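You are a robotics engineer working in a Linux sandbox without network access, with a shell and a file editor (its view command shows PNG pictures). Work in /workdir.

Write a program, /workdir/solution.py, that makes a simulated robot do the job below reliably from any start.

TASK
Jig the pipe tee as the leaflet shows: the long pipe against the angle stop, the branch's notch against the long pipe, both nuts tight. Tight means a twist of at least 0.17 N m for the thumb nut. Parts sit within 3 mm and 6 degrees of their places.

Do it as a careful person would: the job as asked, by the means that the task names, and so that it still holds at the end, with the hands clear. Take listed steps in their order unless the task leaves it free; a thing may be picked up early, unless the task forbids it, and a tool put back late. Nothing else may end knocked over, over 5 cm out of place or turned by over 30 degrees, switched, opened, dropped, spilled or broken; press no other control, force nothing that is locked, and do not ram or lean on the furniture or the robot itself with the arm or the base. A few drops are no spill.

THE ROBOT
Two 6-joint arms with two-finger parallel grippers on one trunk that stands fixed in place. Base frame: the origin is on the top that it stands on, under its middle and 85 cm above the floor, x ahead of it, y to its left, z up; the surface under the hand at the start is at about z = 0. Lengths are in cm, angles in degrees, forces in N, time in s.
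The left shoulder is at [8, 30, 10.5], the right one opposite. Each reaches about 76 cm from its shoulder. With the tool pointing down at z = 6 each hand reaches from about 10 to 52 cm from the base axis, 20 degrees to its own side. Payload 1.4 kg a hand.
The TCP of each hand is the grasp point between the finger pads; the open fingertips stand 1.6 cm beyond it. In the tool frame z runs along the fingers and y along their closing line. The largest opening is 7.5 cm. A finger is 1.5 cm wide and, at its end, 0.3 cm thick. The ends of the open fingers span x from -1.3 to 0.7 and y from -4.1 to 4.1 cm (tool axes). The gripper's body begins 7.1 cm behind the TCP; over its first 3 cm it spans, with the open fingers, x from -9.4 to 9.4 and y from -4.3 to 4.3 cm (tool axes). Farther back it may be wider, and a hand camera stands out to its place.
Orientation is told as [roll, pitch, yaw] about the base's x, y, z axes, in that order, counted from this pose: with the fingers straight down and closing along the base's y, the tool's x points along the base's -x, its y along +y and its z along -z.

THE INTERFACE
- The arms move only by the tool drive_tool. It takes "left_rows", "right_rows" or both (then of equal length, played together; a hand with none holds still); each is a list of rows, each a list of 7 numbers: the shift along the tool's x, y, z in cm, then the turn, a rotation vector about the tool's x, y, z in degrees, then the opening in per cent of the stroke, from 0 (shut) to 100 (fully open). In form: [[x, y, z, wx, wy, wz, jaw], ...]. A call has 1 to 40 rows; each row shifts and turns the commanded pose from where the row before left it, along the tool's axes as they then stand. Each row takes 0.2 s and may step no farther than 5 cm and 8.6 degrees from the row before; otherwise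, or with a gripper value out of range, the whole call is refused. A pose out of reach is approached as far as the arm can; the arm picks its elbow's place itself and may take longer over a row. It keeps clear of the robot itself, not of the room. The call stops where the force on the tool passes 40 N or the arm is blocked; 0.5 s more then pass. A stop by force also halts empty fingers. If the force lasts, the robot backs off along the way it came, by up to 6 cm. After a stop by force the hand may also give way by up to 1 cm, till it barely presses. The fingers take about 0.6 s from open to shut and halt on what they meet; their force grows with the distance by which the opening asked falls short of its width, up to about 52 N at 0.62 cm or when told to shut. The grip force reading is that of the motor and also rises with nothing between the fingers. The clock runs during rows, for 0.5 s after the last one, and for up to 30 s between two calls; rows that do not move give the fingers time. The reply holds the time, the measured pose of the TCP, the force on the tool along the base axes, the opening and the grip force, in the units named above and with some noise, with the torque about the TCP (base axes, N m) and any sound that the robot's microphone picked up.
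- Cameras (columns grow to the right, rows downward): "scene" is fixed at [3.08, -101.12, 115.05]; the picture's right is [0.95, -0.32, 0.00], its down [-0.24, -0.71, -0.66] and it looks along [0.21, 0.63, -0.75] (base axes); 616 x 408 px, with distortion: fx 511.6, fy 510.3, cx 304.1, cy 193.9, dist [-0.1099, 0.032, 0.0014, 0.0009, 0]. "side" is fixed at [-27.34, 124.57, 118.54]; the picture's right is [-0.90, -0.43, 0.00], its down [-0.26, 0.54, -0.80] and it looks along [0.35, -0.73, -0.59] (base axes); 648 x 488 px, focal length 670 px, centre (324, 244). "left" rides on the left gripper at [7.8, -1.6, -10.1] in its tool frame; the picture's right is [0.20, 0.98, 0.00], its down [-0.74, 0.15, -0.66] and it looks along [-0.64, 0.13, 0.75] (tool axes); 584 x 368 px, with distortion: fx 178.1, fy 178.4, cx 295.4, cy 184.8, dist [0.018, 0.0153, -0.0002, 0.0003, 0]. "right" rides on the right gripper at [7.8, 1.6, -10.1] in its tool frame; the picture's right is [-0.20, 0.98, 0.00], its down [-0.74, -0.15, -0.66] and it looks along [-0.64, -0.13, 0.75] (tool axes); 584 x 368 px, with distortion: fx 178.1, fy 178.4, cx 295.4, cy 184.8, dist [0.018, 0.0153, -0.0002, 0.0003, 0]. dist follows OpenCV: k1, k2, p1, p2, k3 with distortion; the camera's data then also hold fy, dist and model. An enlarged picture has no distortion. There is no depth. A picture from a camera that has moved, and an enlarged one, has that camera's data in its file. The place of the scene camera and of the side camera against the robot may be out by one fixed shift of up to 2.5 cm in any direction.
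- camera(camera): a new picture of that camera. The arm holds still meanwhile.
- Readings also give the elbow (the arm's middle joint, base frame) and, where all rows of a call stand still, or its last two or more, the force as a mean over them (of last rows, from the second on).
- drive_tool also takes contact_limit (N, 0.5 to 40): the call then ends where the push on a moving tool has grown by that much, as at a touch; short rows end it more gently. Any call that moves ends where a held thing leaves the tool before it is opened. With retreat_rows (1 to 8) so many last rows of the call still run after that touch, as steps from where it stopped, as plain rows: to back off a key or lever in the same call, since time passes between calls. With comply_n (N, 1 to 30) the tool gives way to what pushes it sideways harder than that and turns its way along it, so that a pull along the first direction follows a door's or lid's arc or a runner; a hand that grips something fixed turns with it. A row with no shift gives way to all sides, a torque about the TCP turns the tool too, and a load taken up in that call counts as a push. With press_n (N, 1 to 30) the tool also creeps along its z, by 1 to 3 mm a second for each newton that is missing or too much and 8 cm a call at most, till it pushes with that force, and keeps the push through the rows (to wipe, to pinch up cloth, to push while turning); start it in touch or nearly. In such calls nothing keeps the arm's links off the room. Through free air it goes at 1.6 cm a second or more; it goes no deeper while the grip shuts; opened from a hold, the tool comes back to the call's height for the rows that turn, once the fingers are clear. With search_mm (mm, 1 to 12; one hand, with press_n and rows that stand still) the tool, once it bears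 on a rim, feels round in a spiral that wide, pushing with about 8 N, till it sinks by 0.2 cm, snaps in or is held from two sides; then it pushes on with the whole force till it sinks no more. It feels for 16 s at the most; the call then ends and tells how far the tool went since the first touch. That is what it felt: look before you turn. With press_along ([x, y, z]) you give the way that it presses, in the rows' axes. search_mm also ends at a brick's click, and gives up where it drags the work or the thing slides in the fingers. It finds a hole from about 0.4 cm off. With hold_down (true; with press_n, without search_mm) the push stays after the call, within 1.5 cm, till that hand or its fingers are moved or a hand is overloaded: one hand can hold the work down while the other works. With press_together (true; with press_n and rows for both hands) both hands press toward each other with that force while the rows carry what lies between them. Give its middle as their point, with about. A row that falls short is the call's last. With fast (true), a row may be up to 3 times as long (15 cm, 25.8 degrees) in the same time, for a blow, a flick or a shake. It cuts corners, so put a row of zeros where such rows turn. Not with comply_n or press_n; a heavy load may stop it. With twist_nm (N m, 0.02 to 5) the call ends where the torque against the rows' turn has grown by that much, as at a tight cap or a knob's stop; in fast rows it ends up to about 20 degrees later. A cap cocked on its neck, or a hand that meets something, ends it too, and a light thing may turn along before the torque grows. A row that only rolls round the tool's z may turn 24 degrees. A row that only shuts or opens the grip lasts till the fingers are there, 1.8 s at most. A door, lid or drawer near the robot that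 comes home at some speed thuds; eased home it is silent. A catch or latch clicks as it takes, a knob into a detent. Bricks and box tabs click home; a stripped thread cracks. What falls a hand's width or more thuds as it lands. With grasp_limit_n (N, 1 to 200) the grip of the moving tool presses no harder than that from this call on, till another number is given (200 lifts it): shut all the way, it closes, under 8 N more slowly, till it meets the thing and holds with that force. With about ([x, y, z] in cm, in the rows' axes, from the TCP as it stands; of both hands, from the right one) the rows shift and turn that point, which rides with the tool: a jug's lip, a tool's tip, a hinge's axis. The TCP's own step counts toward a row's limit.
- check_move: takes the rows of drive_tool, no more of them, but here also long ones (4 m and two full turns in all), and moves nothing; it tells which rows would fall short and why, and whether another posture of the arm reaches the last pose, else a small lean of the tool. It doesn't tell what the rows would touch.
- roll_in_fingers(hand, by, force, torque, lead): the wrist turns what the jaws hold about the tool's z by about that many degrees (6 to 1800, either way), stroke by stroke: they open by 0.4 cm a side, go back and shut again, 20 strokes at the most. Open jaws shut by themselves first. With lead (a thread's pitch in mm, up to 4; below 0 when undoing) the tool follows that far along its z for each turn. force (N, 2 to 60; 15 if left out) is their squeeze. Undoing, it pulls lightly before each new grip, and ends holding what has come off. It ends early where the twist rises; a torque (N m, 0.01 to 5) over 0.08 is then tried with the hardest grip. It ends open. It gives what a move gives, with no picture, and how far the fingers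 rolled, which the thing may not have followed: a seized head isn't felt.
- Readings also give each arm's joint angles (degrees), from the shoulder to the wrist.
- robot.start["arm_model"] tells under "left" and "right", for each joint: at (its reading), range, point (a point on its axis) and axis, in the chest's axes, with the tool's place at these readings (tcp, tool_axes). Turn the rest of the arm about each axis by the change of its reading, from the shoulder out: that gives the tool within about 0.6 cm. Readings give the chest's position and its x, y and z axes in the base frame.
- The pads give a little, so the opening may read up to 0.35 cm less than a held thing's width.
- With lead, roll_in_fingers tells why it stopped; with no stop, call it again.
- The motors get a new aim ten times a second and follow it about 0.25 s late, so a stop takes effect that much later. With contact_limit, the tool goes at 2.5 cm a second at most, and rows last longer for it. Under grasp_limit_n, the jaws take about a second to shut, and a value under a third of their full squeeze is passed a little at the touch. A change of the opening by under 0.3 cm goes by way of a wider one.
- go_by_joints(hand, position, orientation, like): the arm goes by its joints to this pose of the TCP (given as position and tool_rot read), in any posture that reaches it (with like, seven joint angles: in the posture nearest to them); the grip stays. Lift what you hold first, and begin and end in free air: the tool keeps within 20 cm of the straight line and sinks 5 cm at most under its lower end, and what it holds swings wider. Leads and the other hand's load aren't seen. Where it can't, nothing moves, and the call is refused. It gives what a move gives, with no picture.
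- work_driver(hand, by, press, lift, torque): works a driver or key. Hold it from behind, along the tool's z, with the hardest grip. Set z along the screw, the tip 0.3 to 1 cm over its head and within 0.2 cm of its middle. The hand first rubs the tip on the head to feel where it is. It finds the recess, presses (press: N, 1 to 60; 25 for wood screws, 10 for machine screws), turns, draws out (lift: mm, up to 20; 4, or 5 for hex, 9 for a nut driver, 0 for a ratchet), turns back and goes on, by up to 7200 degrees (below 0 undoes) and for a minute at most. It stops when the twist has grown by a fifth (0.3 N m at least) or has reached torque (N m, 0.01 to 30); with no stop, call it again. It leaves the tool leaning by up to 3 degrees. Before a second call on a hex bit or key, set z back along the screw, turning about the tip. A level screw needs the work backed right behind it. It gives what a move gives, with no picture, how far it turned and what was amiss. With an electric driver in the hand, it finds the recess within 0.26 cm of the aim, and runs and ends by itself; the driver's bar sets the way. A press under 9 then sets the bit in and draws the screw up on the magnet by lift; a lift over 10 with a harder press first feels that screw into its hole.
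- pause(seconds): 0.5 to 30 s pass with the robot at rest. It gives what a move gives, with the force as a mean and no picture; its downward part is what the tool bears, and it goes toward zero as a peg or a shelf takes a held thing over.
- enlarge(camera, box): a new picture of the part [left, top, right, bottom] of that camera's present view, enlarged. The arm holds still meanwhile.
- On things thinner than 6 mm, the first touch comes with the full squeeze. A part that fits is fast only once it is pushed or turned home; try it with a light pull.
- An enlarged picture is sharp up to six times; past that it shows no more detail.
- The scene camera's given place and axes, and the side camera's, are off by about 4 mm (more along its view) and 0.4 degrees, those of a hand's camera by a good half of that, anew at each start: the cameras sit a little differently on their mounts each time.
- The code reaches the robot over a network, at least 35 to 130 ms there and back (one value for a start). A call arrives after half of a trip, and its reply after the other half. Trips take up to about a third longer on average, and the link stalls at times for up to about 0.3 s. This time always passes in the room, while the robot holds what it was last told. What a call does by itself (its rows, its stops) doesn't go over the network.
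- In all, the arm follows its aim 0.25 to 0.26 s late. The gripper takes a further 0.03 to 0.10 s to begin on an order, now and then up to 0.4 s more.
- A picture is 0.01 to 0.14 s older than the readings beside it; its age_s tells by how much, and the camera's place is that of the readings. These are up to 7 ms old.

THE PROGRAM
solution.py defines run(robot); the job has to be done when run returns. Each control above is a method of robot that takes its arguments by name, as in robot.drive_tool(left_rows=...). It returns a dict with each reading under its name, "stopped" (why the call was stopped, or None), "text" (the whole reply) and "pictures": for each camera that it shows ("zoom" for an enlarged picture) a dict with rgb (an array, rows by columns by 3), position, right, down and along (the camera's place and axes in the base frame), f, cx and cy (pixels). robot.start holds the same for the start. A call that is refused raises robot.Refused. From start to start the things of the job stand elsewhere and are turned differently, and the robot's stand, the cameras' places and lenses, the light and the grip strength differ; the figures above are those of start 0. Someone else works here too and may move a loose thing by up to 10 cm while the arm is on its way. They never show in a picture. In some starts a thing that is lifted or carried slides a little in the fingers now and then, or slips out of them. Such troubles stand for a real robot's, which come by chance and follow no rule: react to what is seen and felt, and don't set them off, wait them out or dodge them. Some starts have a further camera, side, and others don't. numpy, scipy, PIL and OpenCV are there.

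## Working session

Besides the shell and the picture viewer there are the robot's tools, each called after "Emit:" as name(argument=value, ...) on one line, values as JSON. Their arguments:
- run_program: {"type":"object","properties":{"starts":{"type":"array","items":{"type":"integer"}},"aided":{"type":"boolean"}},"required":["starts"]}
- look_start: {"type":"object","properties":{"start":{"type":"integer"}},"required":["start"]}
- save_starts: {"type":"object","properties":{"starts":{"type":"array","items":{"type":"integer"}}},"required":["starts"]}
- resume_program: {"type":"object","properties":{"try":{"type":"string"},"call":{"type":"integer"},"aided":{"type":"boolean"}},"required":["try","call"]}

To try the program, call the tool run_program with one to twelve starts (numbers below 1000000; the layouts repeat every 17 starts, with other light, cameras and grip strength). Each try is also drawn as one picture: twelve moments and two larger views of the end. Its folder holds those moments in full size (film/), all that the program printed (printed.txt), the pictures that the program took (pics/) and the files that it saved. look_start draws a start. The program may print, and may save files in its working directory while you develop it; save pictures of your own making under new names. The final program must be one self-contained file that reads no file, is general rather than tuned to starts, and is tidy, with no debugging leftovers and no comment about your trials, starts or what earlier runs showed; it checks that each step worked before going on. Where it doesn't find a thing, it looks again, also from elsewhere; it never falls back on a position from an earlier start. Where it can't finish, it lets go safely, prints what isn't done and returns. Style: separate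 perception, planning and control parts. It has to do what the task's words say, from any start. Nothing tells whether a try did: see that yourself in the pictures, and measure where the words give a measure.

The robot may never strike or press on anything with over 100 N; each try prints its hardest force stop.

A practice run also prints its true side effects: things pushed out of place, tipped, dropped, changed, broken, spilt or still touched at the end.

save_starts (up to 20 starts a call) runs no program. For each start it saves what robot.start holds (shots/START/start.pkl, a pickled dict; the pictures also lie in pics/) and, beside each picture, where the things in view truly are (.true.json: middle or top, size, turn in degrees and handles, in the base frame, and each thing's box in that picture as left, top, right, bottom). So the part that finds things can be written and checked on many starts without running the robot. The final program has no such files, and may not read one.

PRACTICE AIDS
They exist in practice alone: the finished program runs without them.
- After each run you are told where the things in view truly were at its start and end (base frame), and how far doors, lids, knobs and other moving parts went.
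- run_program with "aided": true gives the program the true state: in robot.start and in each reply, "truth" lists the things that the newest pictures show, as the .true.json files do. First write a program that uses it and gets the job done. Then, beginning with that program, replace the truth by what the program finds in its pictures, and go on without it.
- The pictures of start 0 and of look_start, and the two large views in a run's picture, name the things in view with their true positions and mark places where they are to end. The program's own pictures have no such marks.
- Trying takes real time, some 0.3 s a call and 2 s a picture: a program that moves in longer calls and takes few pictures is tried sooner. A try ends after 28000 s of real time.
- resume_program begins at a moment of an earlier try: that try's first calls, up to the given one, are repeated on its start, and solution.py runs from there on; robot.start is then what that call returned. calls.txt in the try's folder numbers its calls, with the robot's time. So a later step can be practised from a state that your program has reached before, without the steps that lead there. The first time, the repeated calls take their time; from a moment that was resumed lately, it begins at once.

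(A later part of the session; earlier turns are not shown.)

Emit:
run_program(starts=[17,18,19,20,21,22,23,24,25], aided=true)

```text
start 17: the program ran to its end; ended at 40 s after 17 calls; force stops 0; side effects: none; picture: runs/008_start17/film.png
truly, at the start (base frame, cm): vee block middle [41.0, 26.0, 3.0], turned -90.0 degrees; vee block middle [41.5, 33.7, 2.1], turned -176.0 degrees; vee block middle [29.0, 26.0, 3.0], turned -90.0 degrees; angle stop middle [22.6, 26.0, 4.4], turned -90.0 degrees; locking pin middle [38.7, 9.2, 2.8], turned -23.0 degrees; locking pin middle [19.1, 8.2, 2.8], turned -180.0 degrees; long pipe middle [33.4, -38.0, 3.3], turned -98.0 degrees; notched branch pipe middle [37.9, -48.2, 3.3], turned -98.0 degrees; bridge clamp middle [19.9, -47.8, 2.6], turned -66.0 degrees; thumb nut middle [26.1, 18.5, 2.9], turned -171.0 degrees; thumb nut middle [21.3, 18.8, 2.9], turned -147.0 degrees; tooling board middle [32.5, 21.5, 1.1], turned -90.0 degrees; pipe board middle [32.7, -43.0, 1.2], turned -98.0 degrees; hollow metal block middle [59.2, -20.9, 5.6], turned -90.0 degrees; fixture plate middle [32.5, -9.0, 5.3], turned -90.0 degrees; steel base plate middle [59.4, -20.8, 0.4], turned -90.0 degrees
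truly, at the end (base frame, cm): vee block middle [41.0, 26.0, 3.0], turned -90.0 degrees; vee block middle [41.5, 33.7, 2.1], turned -176.0 degrees; vee block middle [29.0, 26.0, 3.0], turned -90.0 degrees; angle stop middle [22.6, 26.0, 4.4], turned -90.0 degrees; locking pin middle [38.7, 9.2, 2.8], turned -23.0 degrees; locking pin middle [19.1, 8.2, 2.8], turned -180.0 degrees; long pipe middle [33.4, -38.0, 3.3], turned -98.0 degrees; notched branch pipe middle [37.9, -48.2, 3.3], turned -98.0 degrees; bridge clamp middle [19.9, -47.8, 2.6], turned -66.0 degrees; thumb nut middle [26.1, 18.5, 2.9], turned -171.0 degrees; thumb nut middle [21.3, 18.8, 2.9], turned -147.0 degrees; pipe board middle [32.7, -43.0, 1.2], turned -98.0 degrees; tooling board middle [32.5, 21.5, 1.1], turned -90.0 degrees; steel test strip middle [28.0, -64.0, 0.3], turned -87.0 degrees; fixture plate middle [32.5, -9.0, 5.3], turned -90.0 degrees; emergency stop knob middle [9.0, 53.4, 8.2], slid to 0.0 (shut 0.0, open 0.7)
truly, parts that move: emergency stop knob slides from 0 (shut) to 7 (open) mm: 0 at the start, 0 to 0 on the way, 0 at the end; axis far button slides from 0 (shut) to 4 (open) mm: -0 at the start, -0 to -0 on the way, -0 at the end; axis home button slides from 0 (shut) to 4 (open) mm: -0 at the start, -0 to -0 on the way, -0 at the end
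~~~~~~~~^^^^^^^^^^^^^^^^^^
  File "_src.py", line 1263, in visit
    self.travel(scene, goal)
    ~~~~~~~~~~~^^^^^^^^^^^^^
  File "_src.py", line 1273, in travel
    raise Trouble(f"the {self.hand} hand did not get to its goal ({stopped})")
_all.Trouble: the left hand did not get to its goal (None)

real 62.858439445495605 cpu 6.73516739

start 18: the program ran to its end; ended at 104 s after 53 calls; force stops 0; side effects: none; picture: runs/008_start18/film.png
truly, at the start (base frame, cm): vee block middle [39.6, 47.2, 3.0], turned -79.0 degrees; vee block middle [33.7, 46.0, 3.0], turned -79.0 degrees; vee block middle [27.8, 44.9, 3.0], turned -79.0 degrees; angle stop middle [21.8, 45.2, 4.4], turned 104.0 degrees; locking pin middle [19.3, 24.2, 2.8], turned -166.0 degrees; locking pin middle [36.4, 24.0, 2.8], turned 154.0 degrees; long pipe middle [28.2, -19.9, 3.3], turned -78.0 degrees; notched branch pipe middle [36.0, -28.0, 3.3], turned -78.0 degrees; bridge clamp middle [31.4, -36.1, 1.0], turned 8.0 degrees; thumb nut middle [31.6, 36.9, 2.9], turned -150.0 degrees; thumb nut middle [23.9, 33.4, 2.9], turned -79.0 degrees; emergency stop knob middle [9.0, 68.4, 8.2], slid to 0.0 (shut 0.0, open 0.7); pipe board middle [29.3, -24.9, 1.2], turned -78.0 degrees; tooling board middle [32.1, 41.1, 1.1], turned -79.0 degrees; gas nozzle middle [51.3, -47.8, 2.7], turned -30.0 degrees; steel test strip middle [28.0, -49.0, 0.3], turned -87.0 degrees
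truly, at the end (base frame, cm): vee block middle [39.6, 47.2, 3.0], turned -79.0 degrees; vee block middle [33.7, 46.0, 3.0], turned -79.0 degrees; vee block middle [27.8, 44.9, 3.0], turned -79.0 degrees; angle stop middle [21.8, 45.2, 4.4], turned 104.0 degrees; locking pin middle [19.3, 24.2, 2.8], turned -166.0 degrees; locking pin middle [36.4, 24.0, 2.8], turned 154.0 degrees; long pipe middle [28.2, -19.9, 3.3], turned -78.0 degrees; notched branch pipe middle [36.0, -28.0, 3.3], turned -78.0 degrees; bridge clamp middle [31.4, -36.1, 1.0], turned 8.0 degrees; thumb nut middle [31.6, 36.9, 2.9], turned -150.0 degrees; thumb nut middle [23.9, 33.4, 2.9], turned -79.0 degrees; pipe board middle [29.3, -24.9, 1.2], turned -78.0 degrees; steel test strip middle [28.0, -49.0, 0.3], turned -87.0 degrees; emergency stop knob middle [9.0, 68.4, 8.2], slid to 0.0 (shut 0.0, open 0.7); tooling board middle [32.1, 41.1, 1.1], turned -79.0 degrees; gas nozzle middle [51.3, -47.8, 2.7], turned -30.0 degrees
truly, parts that move: emergency stop knob slides from 0 (shut) to 7 (open) mm: 0 at the start, 0 to 0 on the way, 0 at the end
real 152.7022728919983 cpu 11.438219761

start 19: the program ran to its end; ended at 82 s after 39 calls; force stops 0; side effects: none; picture: runs/008_start19/film.png
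truly, at the start (base frame, cm): vee block middle [39.6, 34.2, 3.0], turned -90.0 degrees; vee block middle [33.6, 34.2, 3.0], turned -90.0 degrees; vee block middle [27.6, 34.3, 3.0], turned -90.0 degrees; angle stop middle [21.2, 34.3, 4.4], turned -90.0 degrees; locking pin middle [35.3, 40.7, 2.8], turned 10.0 degrees; locking pin middle [24.0, 42.8, 2.8], turned 177.0 degrees; long pipe middle [27.2, -25.0, 3.3], turned -80.0 degrees; notched branch pipe middle [34.6, -33.4, 3.3], turned -80.0 degrees; bridge clamp middle [32.3, -41.5, 1.8], turned -39.0 degrees; thumb nut middle [36.9, 25.7, 2.9], turned 166.0 degrees; thumb nut middle [20.2, 21.1, 2.9], turned -73.0 degrees; tooling board middle [31.1, 29.7, 1.1], turned -90.0 degrees; pipe board middle [28.1, -30.0, 1.2], turned -80.0 degrees; gas nozzle middle [51.3, -52.8, 2.7], turned -30.0 degrees; hollow metal block middle [59.2, -10.9, 5.6], turned -90.0 degrees; steel test strip middle [28.0, -54.0, 0.3], turned -87.0 degrees
truly, at the end (base frame, cm): vee block middle [39.6, 34.2, 3.0], turned -90.0 degrees; vee block middle [33.6, 34.2, 3.0], turned -90.0 degrees; vee block middle [27.6, 34.3, 3.0], turned -90.0 degrees; angle stop middle [21.2, 34.3, 4.4], turned -90.0 degrees; locking pin middle [35.3, 40.7, 2.8], turned 10.0 degrees; locking pin middle [24.0, 42.8, 2.8], turned 177.0 degrees; long pipe middle [27.2, -25.0, 3.3], turned -80.0 degrees; notched branch pipe middle [34.6, -33.4, 3.3], turned -80.0 degrees; bridge clamp middle [32.3, -41.5, 1.8], turned -39.0 degrees; thumb nut middle [36.9, 25.7, 2.9], turned 166.0 degrees; thumb nut middle [20.2, 21.1, 2.9], turned -73.0 degrees; fixture plate middle [32.5, 1.0, 5.3], turned -90.0 degrees; knurled fixture pin middle [55.0, 0.0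, 0.9], turned -19.0 degrees; hollow metal block middle [59.2, -10.9, 5.6], turned -90.0 degrees; pipe board middle [28.1, -30.0, 1.2], turned -80.0 degrees; flat fixture stop middle [55.0, 2.8, 0.6], turned -90.0 degrees
truly, parts that move: emergency stop knob slides from 0 (shut) to 7 (open) mm: 0 at the start, 0 to 0 on the way, 0 at the end; axis far button slides from 0 (shut) to 4 (open) mm: -0 at the start, -0 to -0 on the way, -0 at the end
^^^^^^^^^^
  File "_src.py", line 1269, in travel
    stopped = self.drive(plan_path(Space(scene, self), goal)[1:])
                         ~~~~~~~~~^^^^^^^^^^^^^^^^^^^^^^^^^^
  File "_src.py", line 1065, in plan_path
    raise Trouble("a pose is out of reach")
_all.Trouble: a pose is out of reach

real 107.64874815940857 cpu 8.899272645

start 20: the program ran to its end; ended at 92 s after 50 calls; force stops 0; side effects: none; picture: runs/008_start20/film.png
truly, at the start (base frame, cm): vee block middle [38.3, 22.7, 3.0], turned -107.0 degrees; vee block middle [32.5, 24.5, 3.0], turned -107.0 degrees; vee block middle [26.8, 26.2, 3.0], turned -107.0 degrees; angle stop middle [20.6, 28.0, 4.4], turned -107.0 degrees; locking pin middle [35.2, 12.7, 3.2], turned -107.0 degrees; locking pin middle [29.5, 14.4, 3.2], turned -107.0 degrees; long pipe middle [32.0, -37.3, 3.3], turned -97.0 degrees; notched branch pipe middle [36.7, -47.4, 3.3], turned -97.0 degrees; bridge clamp middle [19.3, -47.7, 2.6], turned -77.0 degrees; thumb nut middle [23.9, 13.9, 2.9], turned 66.0 degrees; thumb nut middle [17.5, 21.4, 2.9], turned 20.0 degrees; tooling board middle [28.8, 20.9, 1.1], turned -107.0 degrees; pipe board middle [31.4, -42.3, 1.2], turned -97.0 degrees; hollow metal block middle [59.2, -20.9,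 5.6], turned -90.0 degrees; fixture plate middle [32.5, -9.0, 5.3], turned -90.0 degrees; steel base plate middle [59.4, -20.8, 0.4], turned -90.0 degrees
truly, at the end (base frame, cm): vee block middle [38.3, 22.7, 3.0], turned -107.0 degrees; vee block middle [32.5, 24.5, 3.0], turned -107.0 degrees; vee block middle [26.8, 26.2, 3.0], turned -107.0 degrees; angle stop middle [20.6, 28.0, 4.4], turned -107.0 degrees; locking pin middle [35.2, 12.7, 3.2], turned -107.0 degrees; locking pin middle [29.5, 14.4, 3.2], turned -107.0 degrees; long pipe middle [32.0, -37.3, 3.3], turned -97.0 degrees; notched branch pipe middle [36.7, -47.4, 3.3], turned -97.0 degrees; bridge clamp middle [19.3, -47.7, 2.6], turned -77.0 degrees; thumb nut middle [23.9, 13.9, 2.9], turned 66.0 degrees; thumb nut middle [17.5, 21.4, 2.9], turned 20.0 degrees; emergency stop knob middle [9.0, 53.4, 8.2], slid to 0.0 (shut 0.0, open 0.7); pipe board middle [31.4, -42.3, 1.2], turned -97.0 degrees; fixture plate middle [32.5, -9.0, 5.3], turned -90.0 degrees; steel test strip middle [28.0, -64.0, 0.3], turned -87.0 degrees; tooling board middle [28.8, 20.9, 1.1], turned -107.0 degrees
truly, parts that move: emergency stop knob slides from 0 (shut) to 7 (open) mm: 0 at the start, 0 to 0 on the way, 0 at the end
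real 157.45920753479004 cpu 9.034847923

start 21: the program ran to its end; ended at 58 s after 29 calls; force stops 0; side effects: none; picture: runs/008_start21/film.png
truly, at the start (base frame, cm): vee block middle [38.3, 27.8, 3.0], turned -99.0 degrees; vee block middle [30.9, 9.6, 2.1], turned 8.0 degrees; vee block middle [26.5, 29.7, 3.0], turned -99.0 degrees; angle stop middle [20.2, 30.7, 4.4], turned -99.0 degrees; locking pin middle [39.2, 10.3, 2.8], turned -164.0 degrees; locking pin middle [19.3, 0.6, 2.8], turned -29.0 degrees; long pipe middle [31.7, -38.3, 3.3], turned -93.0 degrees; notched branch pipe middle [37.1, -48.1, 3.3], turned -93.0 degrees; bridge clamp middle [18.0, -46.8, 1.8], turned -32.0 degrees; thumb nut middle [32.1, 22.0, 2.9], turned 156.0 degrees; thumb nut middle [18.2, 22.4, 2.9], turned 135.0 degrees; tooling board middle [29.2, 24.7, 1.1], turned -99.0 degrees; pipe board middle [31.4, -43.4, 1.2], turned -93.0 degrees; hollow metal block middle [59.2, -20.9, 5.6], turned -90.0 degrees; fixture plate middle [32.5, -9.0, 5.3], turned -90.0 degrees; steel base plate middle [59.4, -20.8, 0.4], turned -90.0 degrees
truly, at the end (base frame, cm): vee block middle [38.3, 27.8, 3.0], turned -99.0 degrees; vee block middle [30.9, 9.6, 2.1], turned 8.0 degrees; vee block middle [26.5, 29.7, 3.0], turned -99.0 degrees; angle stop middle [20.2, 30.7, 4.4], turned -99.0 degrees; locking pin middle [39.2, 10.3, 2.8], turned -164.0 degrees; locking pin middle [19.3, 0.6, 2.8], turned -29.0 degrees; long pipe middle [31.7, -38.3, 3.3], turned -93.0 degrees; notched branch pipe middle [37.1, -48.1, 3.3], turned -93.0 degrees; bridge clamp middle [18.0, -46.8, 1.8], turned -32.0 degrees; thumb nut middle [32.1, 22.0, 2.9],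 turned 156.0 degrees; thumb nut middle [18.2, 22.4, 2.9], turned 135.0 degrees; tooling board middle [29.2, 24.7, 1.1], turned -99.0 degrees; fixture plate middle [32.5, -9.0, 5.3], turned -90.0 degrees; pipe board middle [31.4, -43.4, 1.2], turned -93.0 degrees; steel test strip middle [28.0, -64.0, 0.3], turned -87.0 degrees; knurled fixture pin middle [55.0, -5.0, 0.9], turned -90.0 degrees
truly, parts that move: emergency stop knob slides from 0 (shut) to 7 (open) mm: 0 at the start, 0 to 0 on the way, 0 at the end; axis far button slides from 0 (shut) to 4 (open) mm: -0 at the start, -0 to -0 on the way, -0 at the end; axis home button slides from 0 (shut) to 4 (open) mm: -0 at the start, -0 to -0 on the way, -0 at the end
^^^^^^^^^^
  File "_src.py", line 1269, in travel
    stopped = self.drive(plan_path(Space(scene, self), goal)[1:])
                         ~~~~~~~~~^^^^^^^^^^^^^^^^^^^^^^^^^^
  File "_src.py", line 1065, in plan_path
    raise Trouble("a pose is out of reach")
_all.Trouble: a pose is out of reach

real 94.16324257850647 cpu 7.51517313

start 22: the program ran to its end; ended at 48 s after 26 calls; force stops 0; side effects: none; picture: runs/008_start22/film.png
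truly, at the start (base frame, cm): vee block middle [38.3, 55.7, 3.0], turned -86.0 degrees; vee block middle [32.4, 63.8, 2.1], turned 4.0 degrees; vee block middle [26.3, 54.9, 3.0], turned -86.0 degrees; angle stop middle [19.9, 54.4, 4.4], turned -86.0 degrees; locking pin middle [21.8, 61.1, 2.8], turned -178.0 degrees; locking pin middle [19.3, 34.2, 2.8], turned 65.0 degrees; long pipe middle [33.8, -3.1, 3.3], turned -93.0 degrees; notched branch pipe middle [39.3, -12.9, 3.3], turned -93.0 degrees; bridge clamp middle [19.9, -9.1, 1.8], turned -144.0 degrees; thumb nut middle [26.1, 47.2, 2.9], turned 73.0 degrees; thumb nut middle [19.9, 44.5, 2.9], turned -169.0 degrees; gas nozzle middle [51.3, -32.8, 2.7], turned -30.0 degrees; steel test strip middle [28.0, -34.0, 0.3], turned -87.0 degrees; emergency stop knob middle [9.0, 83.4, 8.2], slid to 0.0 (shut 0.0, open 0.7); pipe board middle [33.6, -8.2, 1.2], turned -93.0 degrees; steel test strip middle [27.5, -50.0, 0.3], turned -95.0 degrees
truly, at the end (base frame, cm): vee block middle [38.3, 55.7, 3.0], turned -86.0 degrees; vee block middle [32.4, 63.8, 2.1], turned 4.0 degrees; vee block middle [26.3, 54.9, 3.0], turned -86.0 degrees; angle stop middle [19.9, 54.4, 4.4], turned -86.0 degrees; locking pin middle [21.8, 61.1, 2.8], turned -178.0 degrees; locking pin middle [19.3, 34.2, 2.8], turned 65.0 degrees; long pipe middle [33.8, -3.1, 3.3], turned -93.0 degrees; notched branch pipe middle [39.3, -12.9, 3.3], turned -93.0 degrees; bridge clamp middle [19.9, -9.1, 1.8], turned -144.0 degrees; thumb nut middle [26.1, 47.2, 2.9], turned 73.0 degrees; thumb nut middle [19.9, 44.5, 2.9], turned -169.0 degrees; tooling board middle [30.1, 50.6, 1.1], turned -86.0 degrees; steel test strip middle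 [27.5, -50.0, 0.3], turned -95.0 degrees; steel test strip middle [28.0, -34.0, 0.3], turned -87.0 degrees; fixture plate middle [32.5, 21.0, 5.3], turned -90.0 degrees; knurled fixture pin middle [55.0, 25.0, 0.9], turned -90.0 degrees
truly, parts that move: emergency stop knob slides from 0 (shut) to 7 (open) mm: 0 at the start, 0 to 0 on the way, 0 at the end
^^^^^^^^^^
  File "_src.py", line 1269, in travel
    stopped = self.drive(plan_path(Space(scene, self), goal)[1:])
                         ~~~~~~~~~^^^^^^^^^^^^^^^^^^^^^^^^^^
  File "_src.py", line 1065, in plan_path
    raise Trouble("a pose is out of reach")
_all.Trouble: a pose is out of reach

real 89.29200530052185 cpu 5.197562805

start 23: the program ran to its end; ended at 52 s after 26 calls; force stops 0; side effects: none; picture: runs/008_start23/film.png
truly, at the start (base frame, cm): vee block middle [41.0, 31.0, 3.0], turned -90.0 degrees; vee block middle [35.0, 31.0, 3.0], turned -90.0 degrees; vee block middle [27.5, 42.3, 1.4], turned 176.0 degrees; angle stop middle [22.6, 31.0, 4.4], turned -90.0 degrees; locking pin middle [41.0, 20.5, 3.2], turned -90.0 degrees; locking pin middle [36.8, 38.2, 2.8], turned 179.0 degrees; long pipe middle [26.2, -30.3, 3.3], turned -94.0 degrees; notched branch pipe middle [31.5, -40.1, 3.3], turned -94.0 degrees; bridge clamp middle [19.4, -45.2, 1.8], turned -124.0 degrees; thumb nut middle [32.6, 24.0, 2.9], turned 69.0 degrees; thumb nut middle [29.8, 19.0, 2.9], turned 23.0 degrees; tooling board middle [32.5, 26.5, 1.1], turned -90.0 degrees; pipe board middle [25.9, -35.3, 1.2], turned -94.0 degrees; hollow metal block middle [59.2, -15.9, 5.6], turned -90.0 degrees; steel base plate middle [59.4, -15.8, 0.4], turned -90.0 degrees; fixture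 plate middle [32.5, -4.0, 5.3], turned -90.0 degrees
truly, at the end (base frame, cm): vee block middle [41.0, 31.0, 3.0], turned -90.0 degrees; vee block middle [35.0, 31.0, 3.0], turned -90.0 degrees; vee block middle [27.5, 42.3, 1.4], turned 176.0 degrees; angle stop middle [22.6, 31.0, 4.4], turned -90.0 degrees; locking pin middle [41.0, 20.5, 3.2], turned -90.0 degrees; locking pin middle [36.8, 38.2, 2.8], turned 179.0 degrees; long pipe middle [26.2, -30.3, 3.3], turned -94.0 degrees; notched branch pipe middle [31.5, -40.1, 3.3], turned -94.0 degrees; bridge clamp middle [19.4, -45.2, 1.8], turned -124.0 degrees; thumb nut middle [32.6, 24.0, 2.9], turned 69.0 degrees; thumb nut middle [29.8, 19.0, 2.9], turned 23.0 degrees; tooling board middle [32.5, 26.5, 1.1], turned -90.0 degrees; fixture plate middle [32.5, -4.0, 5.3], turned -90.0 degrees; pipe board middle [25.9, -35.3, 1.2], turned -94.0 degrees; steel test strip middle [28.0, -59.0, 0.3], turned -87.0 degrees; knurled fixture pin middle [55.0, 0.0, 0.9], turned -90.0 degrees
truly, parts that move: emergency stop knob slides from 0 (shut) to 7 (open) mm: 0 at the start, 0 to 0 on the way, 0 at the end; axis far button slides from 0 (shut) to 4 (open) mm: -0 at the start, -0 to -0 on the way, -0 at the end; axis carriage slides from 0 (shut) to 1300 (open) mm: 0 at the start, 0 to 0 on the way, 0 at the end
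^^^^^^^^^^
  File "_src.py", line 1269, in travel
    stopped = self.drive(plan_path(Space(scene, self), goal)[1:])
                         ~~~~~~~~~^^^^^^^^^^^^^^^^^^^^^^^^^^
  File "_src.py", line 1065, in plan_path
    raise Trouble("a pose is out of reach")
_all.Trouble: a pose is out of reach

real 97.50804495811462 cpu 6.425731806

start 24: the program ran to its end; ended at 11 s after 6 calls; force stops 0; side effects: none; picture: runs/008_start24/film.png
truly, at the start (base frame, cm): vee block middle [35.6, 49.3, 3.0], turned -89.0 degrees; vee block middle [29.6, 49.1, 3.0], turned -89.0 degrees; vee block middle [23.6, 49.0, 3.0], turned -89.0 degrees; angle stop middle [17.2, 48.9, 4.4], turned -89.0 degrees; locking pin middle [39.7, 29.4, 2.8], turned 61.0 degrees; locking pin middle [18.0, 18.4, 2.8], turned -57.0 degrees; long pipe middle [32.8, -15.0, 3.3], turned -89.0 degrees; notched branch pipe middle [39.0, -24.3, 3.3], turned -89.0 degrees; bridge clamp middle [26.3, -32.5, 1.3], turned 75.0 degrees; thumb nut middle [23.8, 38.5, 2.9], turned -89.0 degrees; thumb nut middle [19.3, 39.0, 2.9], turned -172.0 degrees; pipe board middle [33.0, -20.1, 1.2], turned -89.0 degrees; tooling board middle [27.2, 44.6, 1.1], turned -89.0 degrees; gas nozzle middle [51.3, -42.8, 2.7], turned -30.0 degrees; emergency stop knob middle [9.0, 73.4, 8.2], slid to 0.0 (shut 0.0, open 0.7); steel test strip middle [28.0, -44.0, 0.3], turned -87.0 degrees
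truly, at the end (base frame, cm): vee block middle [35.6, 49.3, 3.0], turned -89.0 degrees; vee block middle [29.6, 49.1, 3.0], turned -89.0 degrees; vee block middle [23.6, 49.0, 3.0], turned -89.0 degrees; angle stop middle [17.2, 48.9, 4.4], turned -89.0 degrees; locking pin middle [39.7, 29.4, 2.8], turned 61.0 degrees; locking pin middle [18.0, 18.4, 2.8], turned -57.0 degrees; long pipe middle [32.8, -15.0, 3.3], turned -89.0 degrees; notched branch pipe middle [39.0, -24.3, 3.3], turned -89.0 degrees; bridge clamp middle [26.3, -32.5, 1.3], turned 75.0 degrees; thumb nut middle [23.8, 38.5, 2.9], turned -89.0 degrees; thumb nut middle [19.3, 39.0, 2.9], turned -172.0 degrees; tooling board middle [27.2, 44.6, 1.1], turned -89.0 degrees; steel test strip middle [28.0, -44.0, 0.3], turned -87.0 degrees; emergency stop knob middle [9.0, 73.4, 8.2], slid to 0.0 (shut 0.0, open 0.7); steel test strip middle [27.5, -60.0, 0.3], turned -95.0 degrees; axis far button middle [3.5, 81.2, 6.0], slid to -0.0 (shut 0.0, open 0.4)
truly, parts that move: emergency stop knob slides from 0 (shut) to 7 (open) mm: 0 at the start, 0 to 0 on the way, 0 at the end; axis far button slides from 0 (shut) to 4 (open) mm: -0 at the start, -0 to -0 on the way, -0 at the end
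^^^^^^^^^^^^
  File "_src.py", line 683, in read
    values = cv2.remap(image, flat[..., 0], flat[..., 1], cv2.INTER_LINEAR, borderMode=cv2.BORDER_REPLICATE)
cv2.error: OpenCV(4.12.0) /io/opencv/modules/imgproc/src/imgwarp.cpp:1703: error: (-215:Assertion failed) !_map1.empty() in function 'remap'


real 19.49787163734436 cpu 2.680719999

start 25: the program ran to its end; ended at 53 s after 26 calls; force stops 0; side effects: none; picture: runs/008_start25/film.png
truly, at the start (base frame, cm): vee block middle [37.7, 36.4, 1.4], turned 172.0 degrees; vee block middle [35.0, 26.0, 3.0], turned -90.0 degrees; vee block middle [27.2, 33.6, 2.1], turned -177.0 degrees; angle stop middle [22.6, 26.0, 4.4], turned -90.0 degrees; locking pin middle [34.3, 10.2, 2.8], turned 8.0 degrees; locking pin middle [19.3, 9.3, 2.8], turned -154.0 degrees; long pipe middle [34.0, -33.7, 3.3], turned -88.0 degrees; notched branch pipe middle [40.2, -43.0, 3.3], turned -88.0 degrees; bridge clamp middle [20.7, -42.8, 1.8], turned 36.0 degrees; thumb nut middle [31.0, 18.1, 2.9], turned -158.0 degrees; thumb nut middle [23.1, 17.4, 2.9], turned -139.0 degrees; pipe board middle [34.2, -38.8, 1.2], turned -88.0 degrees; tooling board middle [32.5, 21.5, 1.1], turned -90.0 degrees; hollow metal block middle [59.2, -20.9, 5.6], turned -90.0 degrees; fixture plate middle [32.5, -9.0, 5.3], turned -90.0 degrees; steel base plate middle [59.4, -20.8, 0.4], turned -90.0 degrees
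truly, at the end (base frame, cm): vee block middle [37.7, 36.4, 1.4], turned 172.0 degrees; vee block middle [35.0, 26.0, 3.0], turned -90.0 degrees; vee block middle [27.2, 33.6, 2.1], turned -177.0 degrees; angle stop middle [22.6, 26.0, 4.4], turned -90.0 degrees; locking pin middle [34.3, 10.2, 2.8], turned 8.0 degrees; locking pin middle [19.3, 9.3, 2.8], turned -154.0 degrees; long pipe middle [34.0, -33.7, 3.3], turned -88.0 degrees; notched branch pipe middle [40.2, -43.0, 3.3], turned -88.0 degrees; bridge clamp middle [20.7, -42.8, 1.8], turned 36.0 degrees; thumb nut middle [31.0, 18.1, 2.9], turned -158.0 degrees; thumb nut middle [23.1, 17.4, 2.9], turned -139.0 degrees; tooling board middle [32.5, 21.5, 1.1], turned -90.0 degrees; emergency stop knob middle [9.0, 53.4, 8.2], slid to 0.0 (shut 0.0, open 0.7); steel test strip middle [28.0, -64.0, 0.3], turned -87.0 degrees; pipe board middle [34.2, -38.8, 1.2], turned -88.0 degrees; fixture plate middle [32.5, -9.0, 5.3], turned -90.0 degrees
truly, parts that move: emergency stop knob slides from 0 (shut) to 7 (open) mm: 0 at the start, 0 to 0 on the way, 0 at the end; axis far button slides from 0 (shut) to 4 (open) mm: -0 at the start, -0 to -0 on the way, -0 at the end; axis home button slides from 0 (shut) to 4 (open) mm: -0 at the start, -0 to -0 on the way, -0 at the end
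^^^^^^^^^^
  File "_src.py", line 1269, in travel
    stopped = self.drive(plan_path(Space(scene, self), goal)[1:])
                         ~~~~~~~~~^^^^^^^^^^^^^^^^^^^^^^^^^^
  File "_src.py", line 1065, in plan_path
    raise Trouble("a pose is out of reach")
_all.Trouble: a pose is out of reach

real 99.96504139900208 cpu 9.515704498
```

```bash
cd /workdir && ls && wc -l src/*.py dev/*.py && cat solution.py && cat dev/hooks.py && cat dev/lib.py
```

```text
dev
pics
runs
shots
solution.py
src
src_old
start0
   195 src/a_geometry.py
   134 src/b_shapes.py
   265 src/c_parts.py
   219 src/d_vision.py
    64 src/e_calibration.py
    91 src/f_search.py
   166 src/g_planning.py
   167 src/i_control.py
    40 src/k_job.py
  1341 dev/_all.py
    48 dev/calib0.py
    35 dev/calib1.py
    33 dev/calib2.py
    18 dev/calib3.py
    39 dev/dims.py
    31 dev/dims2.py
    23 dev/dims3.py
    49 dev/ex1.py
    20 dev/fake.py
    41 dev/hooks.py
    39 dev/kin0.py
    24 dev/lib.py
    13 dev/mont.py
    17 dev/summ.py
    16 dev/summ2.py
     7 dev/t.py
    22 dev/t_ik.py
  3157 total
import sys; sys.path[:0]=['/workdir/dev']
from hooks import *
def run(robot):
    S=load();L=install(S,robot);log=L['log'];out=dict(truth=robot.start.get('truth'),survey=[])
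    try:
        job=L['job']=S.Job(robot)
        for a in job.arms: a.park(job.scene)
        job.find_fixture();sc=job.scene;log('plate',sc.plate[:3,3],sc.plate[:2,0],[b[:2,3] for b in sc.boards])
        y0=sc.plate[1,3]
        for a,side in zip(job.arms,(1,-1)):
            if side<0 and y0>26: a=job.arms[0]
            job.calibrate(a)
            c=sc.plate[:3,3]+[-2,side*31,0]
            vs=job.survey(a,c,4);out['survey'].append([L['meta'](v) for v in vs]);log('surveyed')
        out['cal']=[(a.calibration.values,a.calibration.sightings,a.kinematics) for a in job.arms];out['plate']=sc.plate;out['boards']=sc.boards
    except Exception: log(traceback.format_exc());print(traceback.format_exc()[-300:])
    out['notes']=L['notes'];out['calls']=L['calls'];pickle.dump(out,open('out.pkl','wb'));print('real',time.time()-L['t0'],'cpu',time.process_time())
"""development wrapper: logs calls, saves views"""
import sys,time,pickle,traceback,importlib.util,glob
import numpy as np, cv2
cv2.setNumThreads(1)
np.set_printoptions(precision=2,suppress=True,linewidth=170)
def load():
    import types
    src=''.join(open(f).read() for f in sorted(glob.glob('/workdir/src/[a-z]_*.py')))
    m=types.ModuleType('_all');m.__file__='_src.py';open('_src.py','w').write(src);sys.modules['_all']=m;exec(compile(src,'_src.py','exec'),m.__dict__);return m
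def pack(v):
    return dict(rgb=cv2.imencode('.png',v.raw)[1],focal=v.focal,centre=v.centre,pose=v.pose,riders=[s.corners for s in v.riders],valid=np.packbits(v.valid>.5),size=v.size)
def install(S,robot):
    L=dict(notes=[],calls=[],f=open('log.txt','w'),t0=time.time(),n=0)
    def log(*a): print(f"[{L['n']} {L.get('t',0):.0f}s {time.time()-L['t0']:.0f}r]",*a,file=L['f'],flush=True)
    L['log']=log
    call0=S.Link.call
    def call(self,control,**k):
        r=call0(self,control,**k);L['n']+=1;L['t']=self.readings['time_s']
        if r.get('stopped'): log('   stopped:',control,r['stopped'][:230])
        L['calls'].append((control,k,{a:b for a,b in r.items() if a!='pictures'}))
        return r
    S.Link.call=call
    init0=S.View.__init__
    def init(self,picture,*a,**k):
        init0(self,picture,*a,**k);self.call=L['n']
    S.View.__init__=init
    def note(what,*a):
        if what=='plate':
            arm,view,fit=a;plate=L['job'].scene.plate;t=arm.tool;d=S.difference(plate@S.inverse(fit.pose)@t,t)
            log('plate',arm.hand,'sup %.2f n %d'%(fit.support,fit.count),d[:3],d[3:]/S.DEG)
            L['notes'].append(('plate',meta(view),fit.pose,fit.support))
        elif what=='part':
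            label,kind,view,pose,fit=a;d=S.difference(fit.pose,pose)
            log(label,kind,'sup %.2f n %d'%(fit.support,fit.count),fit.pose[:3,3],'d',d[:3],d[3:]/S.DEG)
            L['notes'].append(('part',meta(view),fit.pose,fit.support,kind.name,label,pose))
        elif what=='fixed': L['notes'].append(('fixed',meta(a[1])))
        else: log(what,*a)
    def meta(v): return dict(call=v.call,pose=v.pose,riders=[s.corners for s in v.riders])
    L['meta']=meta
    S.note=note
    return L
import sys,glob,pickle,json,time
sys.path[:0]=['/workdir/dev']
_src=''.join(open(f).read() for f in sorted(glob.glob('/workdir/src/[a-z]_*.py')))
open('/workdir/dev/_all.py','w').write(_src)
from _all import *
np.set_printoptions(precision=2,suppress=True,linewidth=170)
def draw(view,items,sc=1.5,solids=(),img=None):
    im=cv2.resize((view.rgb[...,::-1]*255).astype(np.uint8),None,fx=sc,fy=sc,interpolation=cv2.INTER_CUBIC) if img is None else img
    for it in items:
        shape,pose=it[:2];col=it[2] if len(it)>2 else (0,255,0)
        eye=apply(inverse(pose),view.eye);p=shape.samples(eye)[0];k=view.in_sight(apply(pose,p))
        for s in shape.solids: k[k]=~s.blocks(eye,p[k])
        for u in view.project(apply(pose,p[k]))[0]: cv2.circle(im,tuple(np.round(((u+.5)*sc-.5)*16).astype(int)),14,col,-1,cv2.LINE_AA,4)
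    for s in solids:
        u,d=view.project(s.corners)
        if d.min()>.5: cv2.polylines(im,[cv2.convexHull(np.round(((u+.5)*sc-.5)*16).astype(np.int32))],True,(255,0,255),1,cv2.LINE_AA,4)
    return im
def mont(ims,cols,out='/workdir/dev/a.png'):
    H=max(i.shape[0] for i in ims);W=max(i.shape[1] for i in ims);t=[]
    for i in ims: c=np.zeros((H,W,3),np.uint8);c[:i.shape[0],:i.shape[1]]=i;t.append(c)
    while len(t)%cols:t.append(t[0]*0)
    cv2.imwrite(out,np.vstack([np.hstack(t[i:i+cols]) for i in range(0,len(t),cols)]))
def loadpic(path):
    d=json.load(open(path[:-4]+'.json'));d['rgb']=cv2.imread(path)[...,::-1].copy();return d
```

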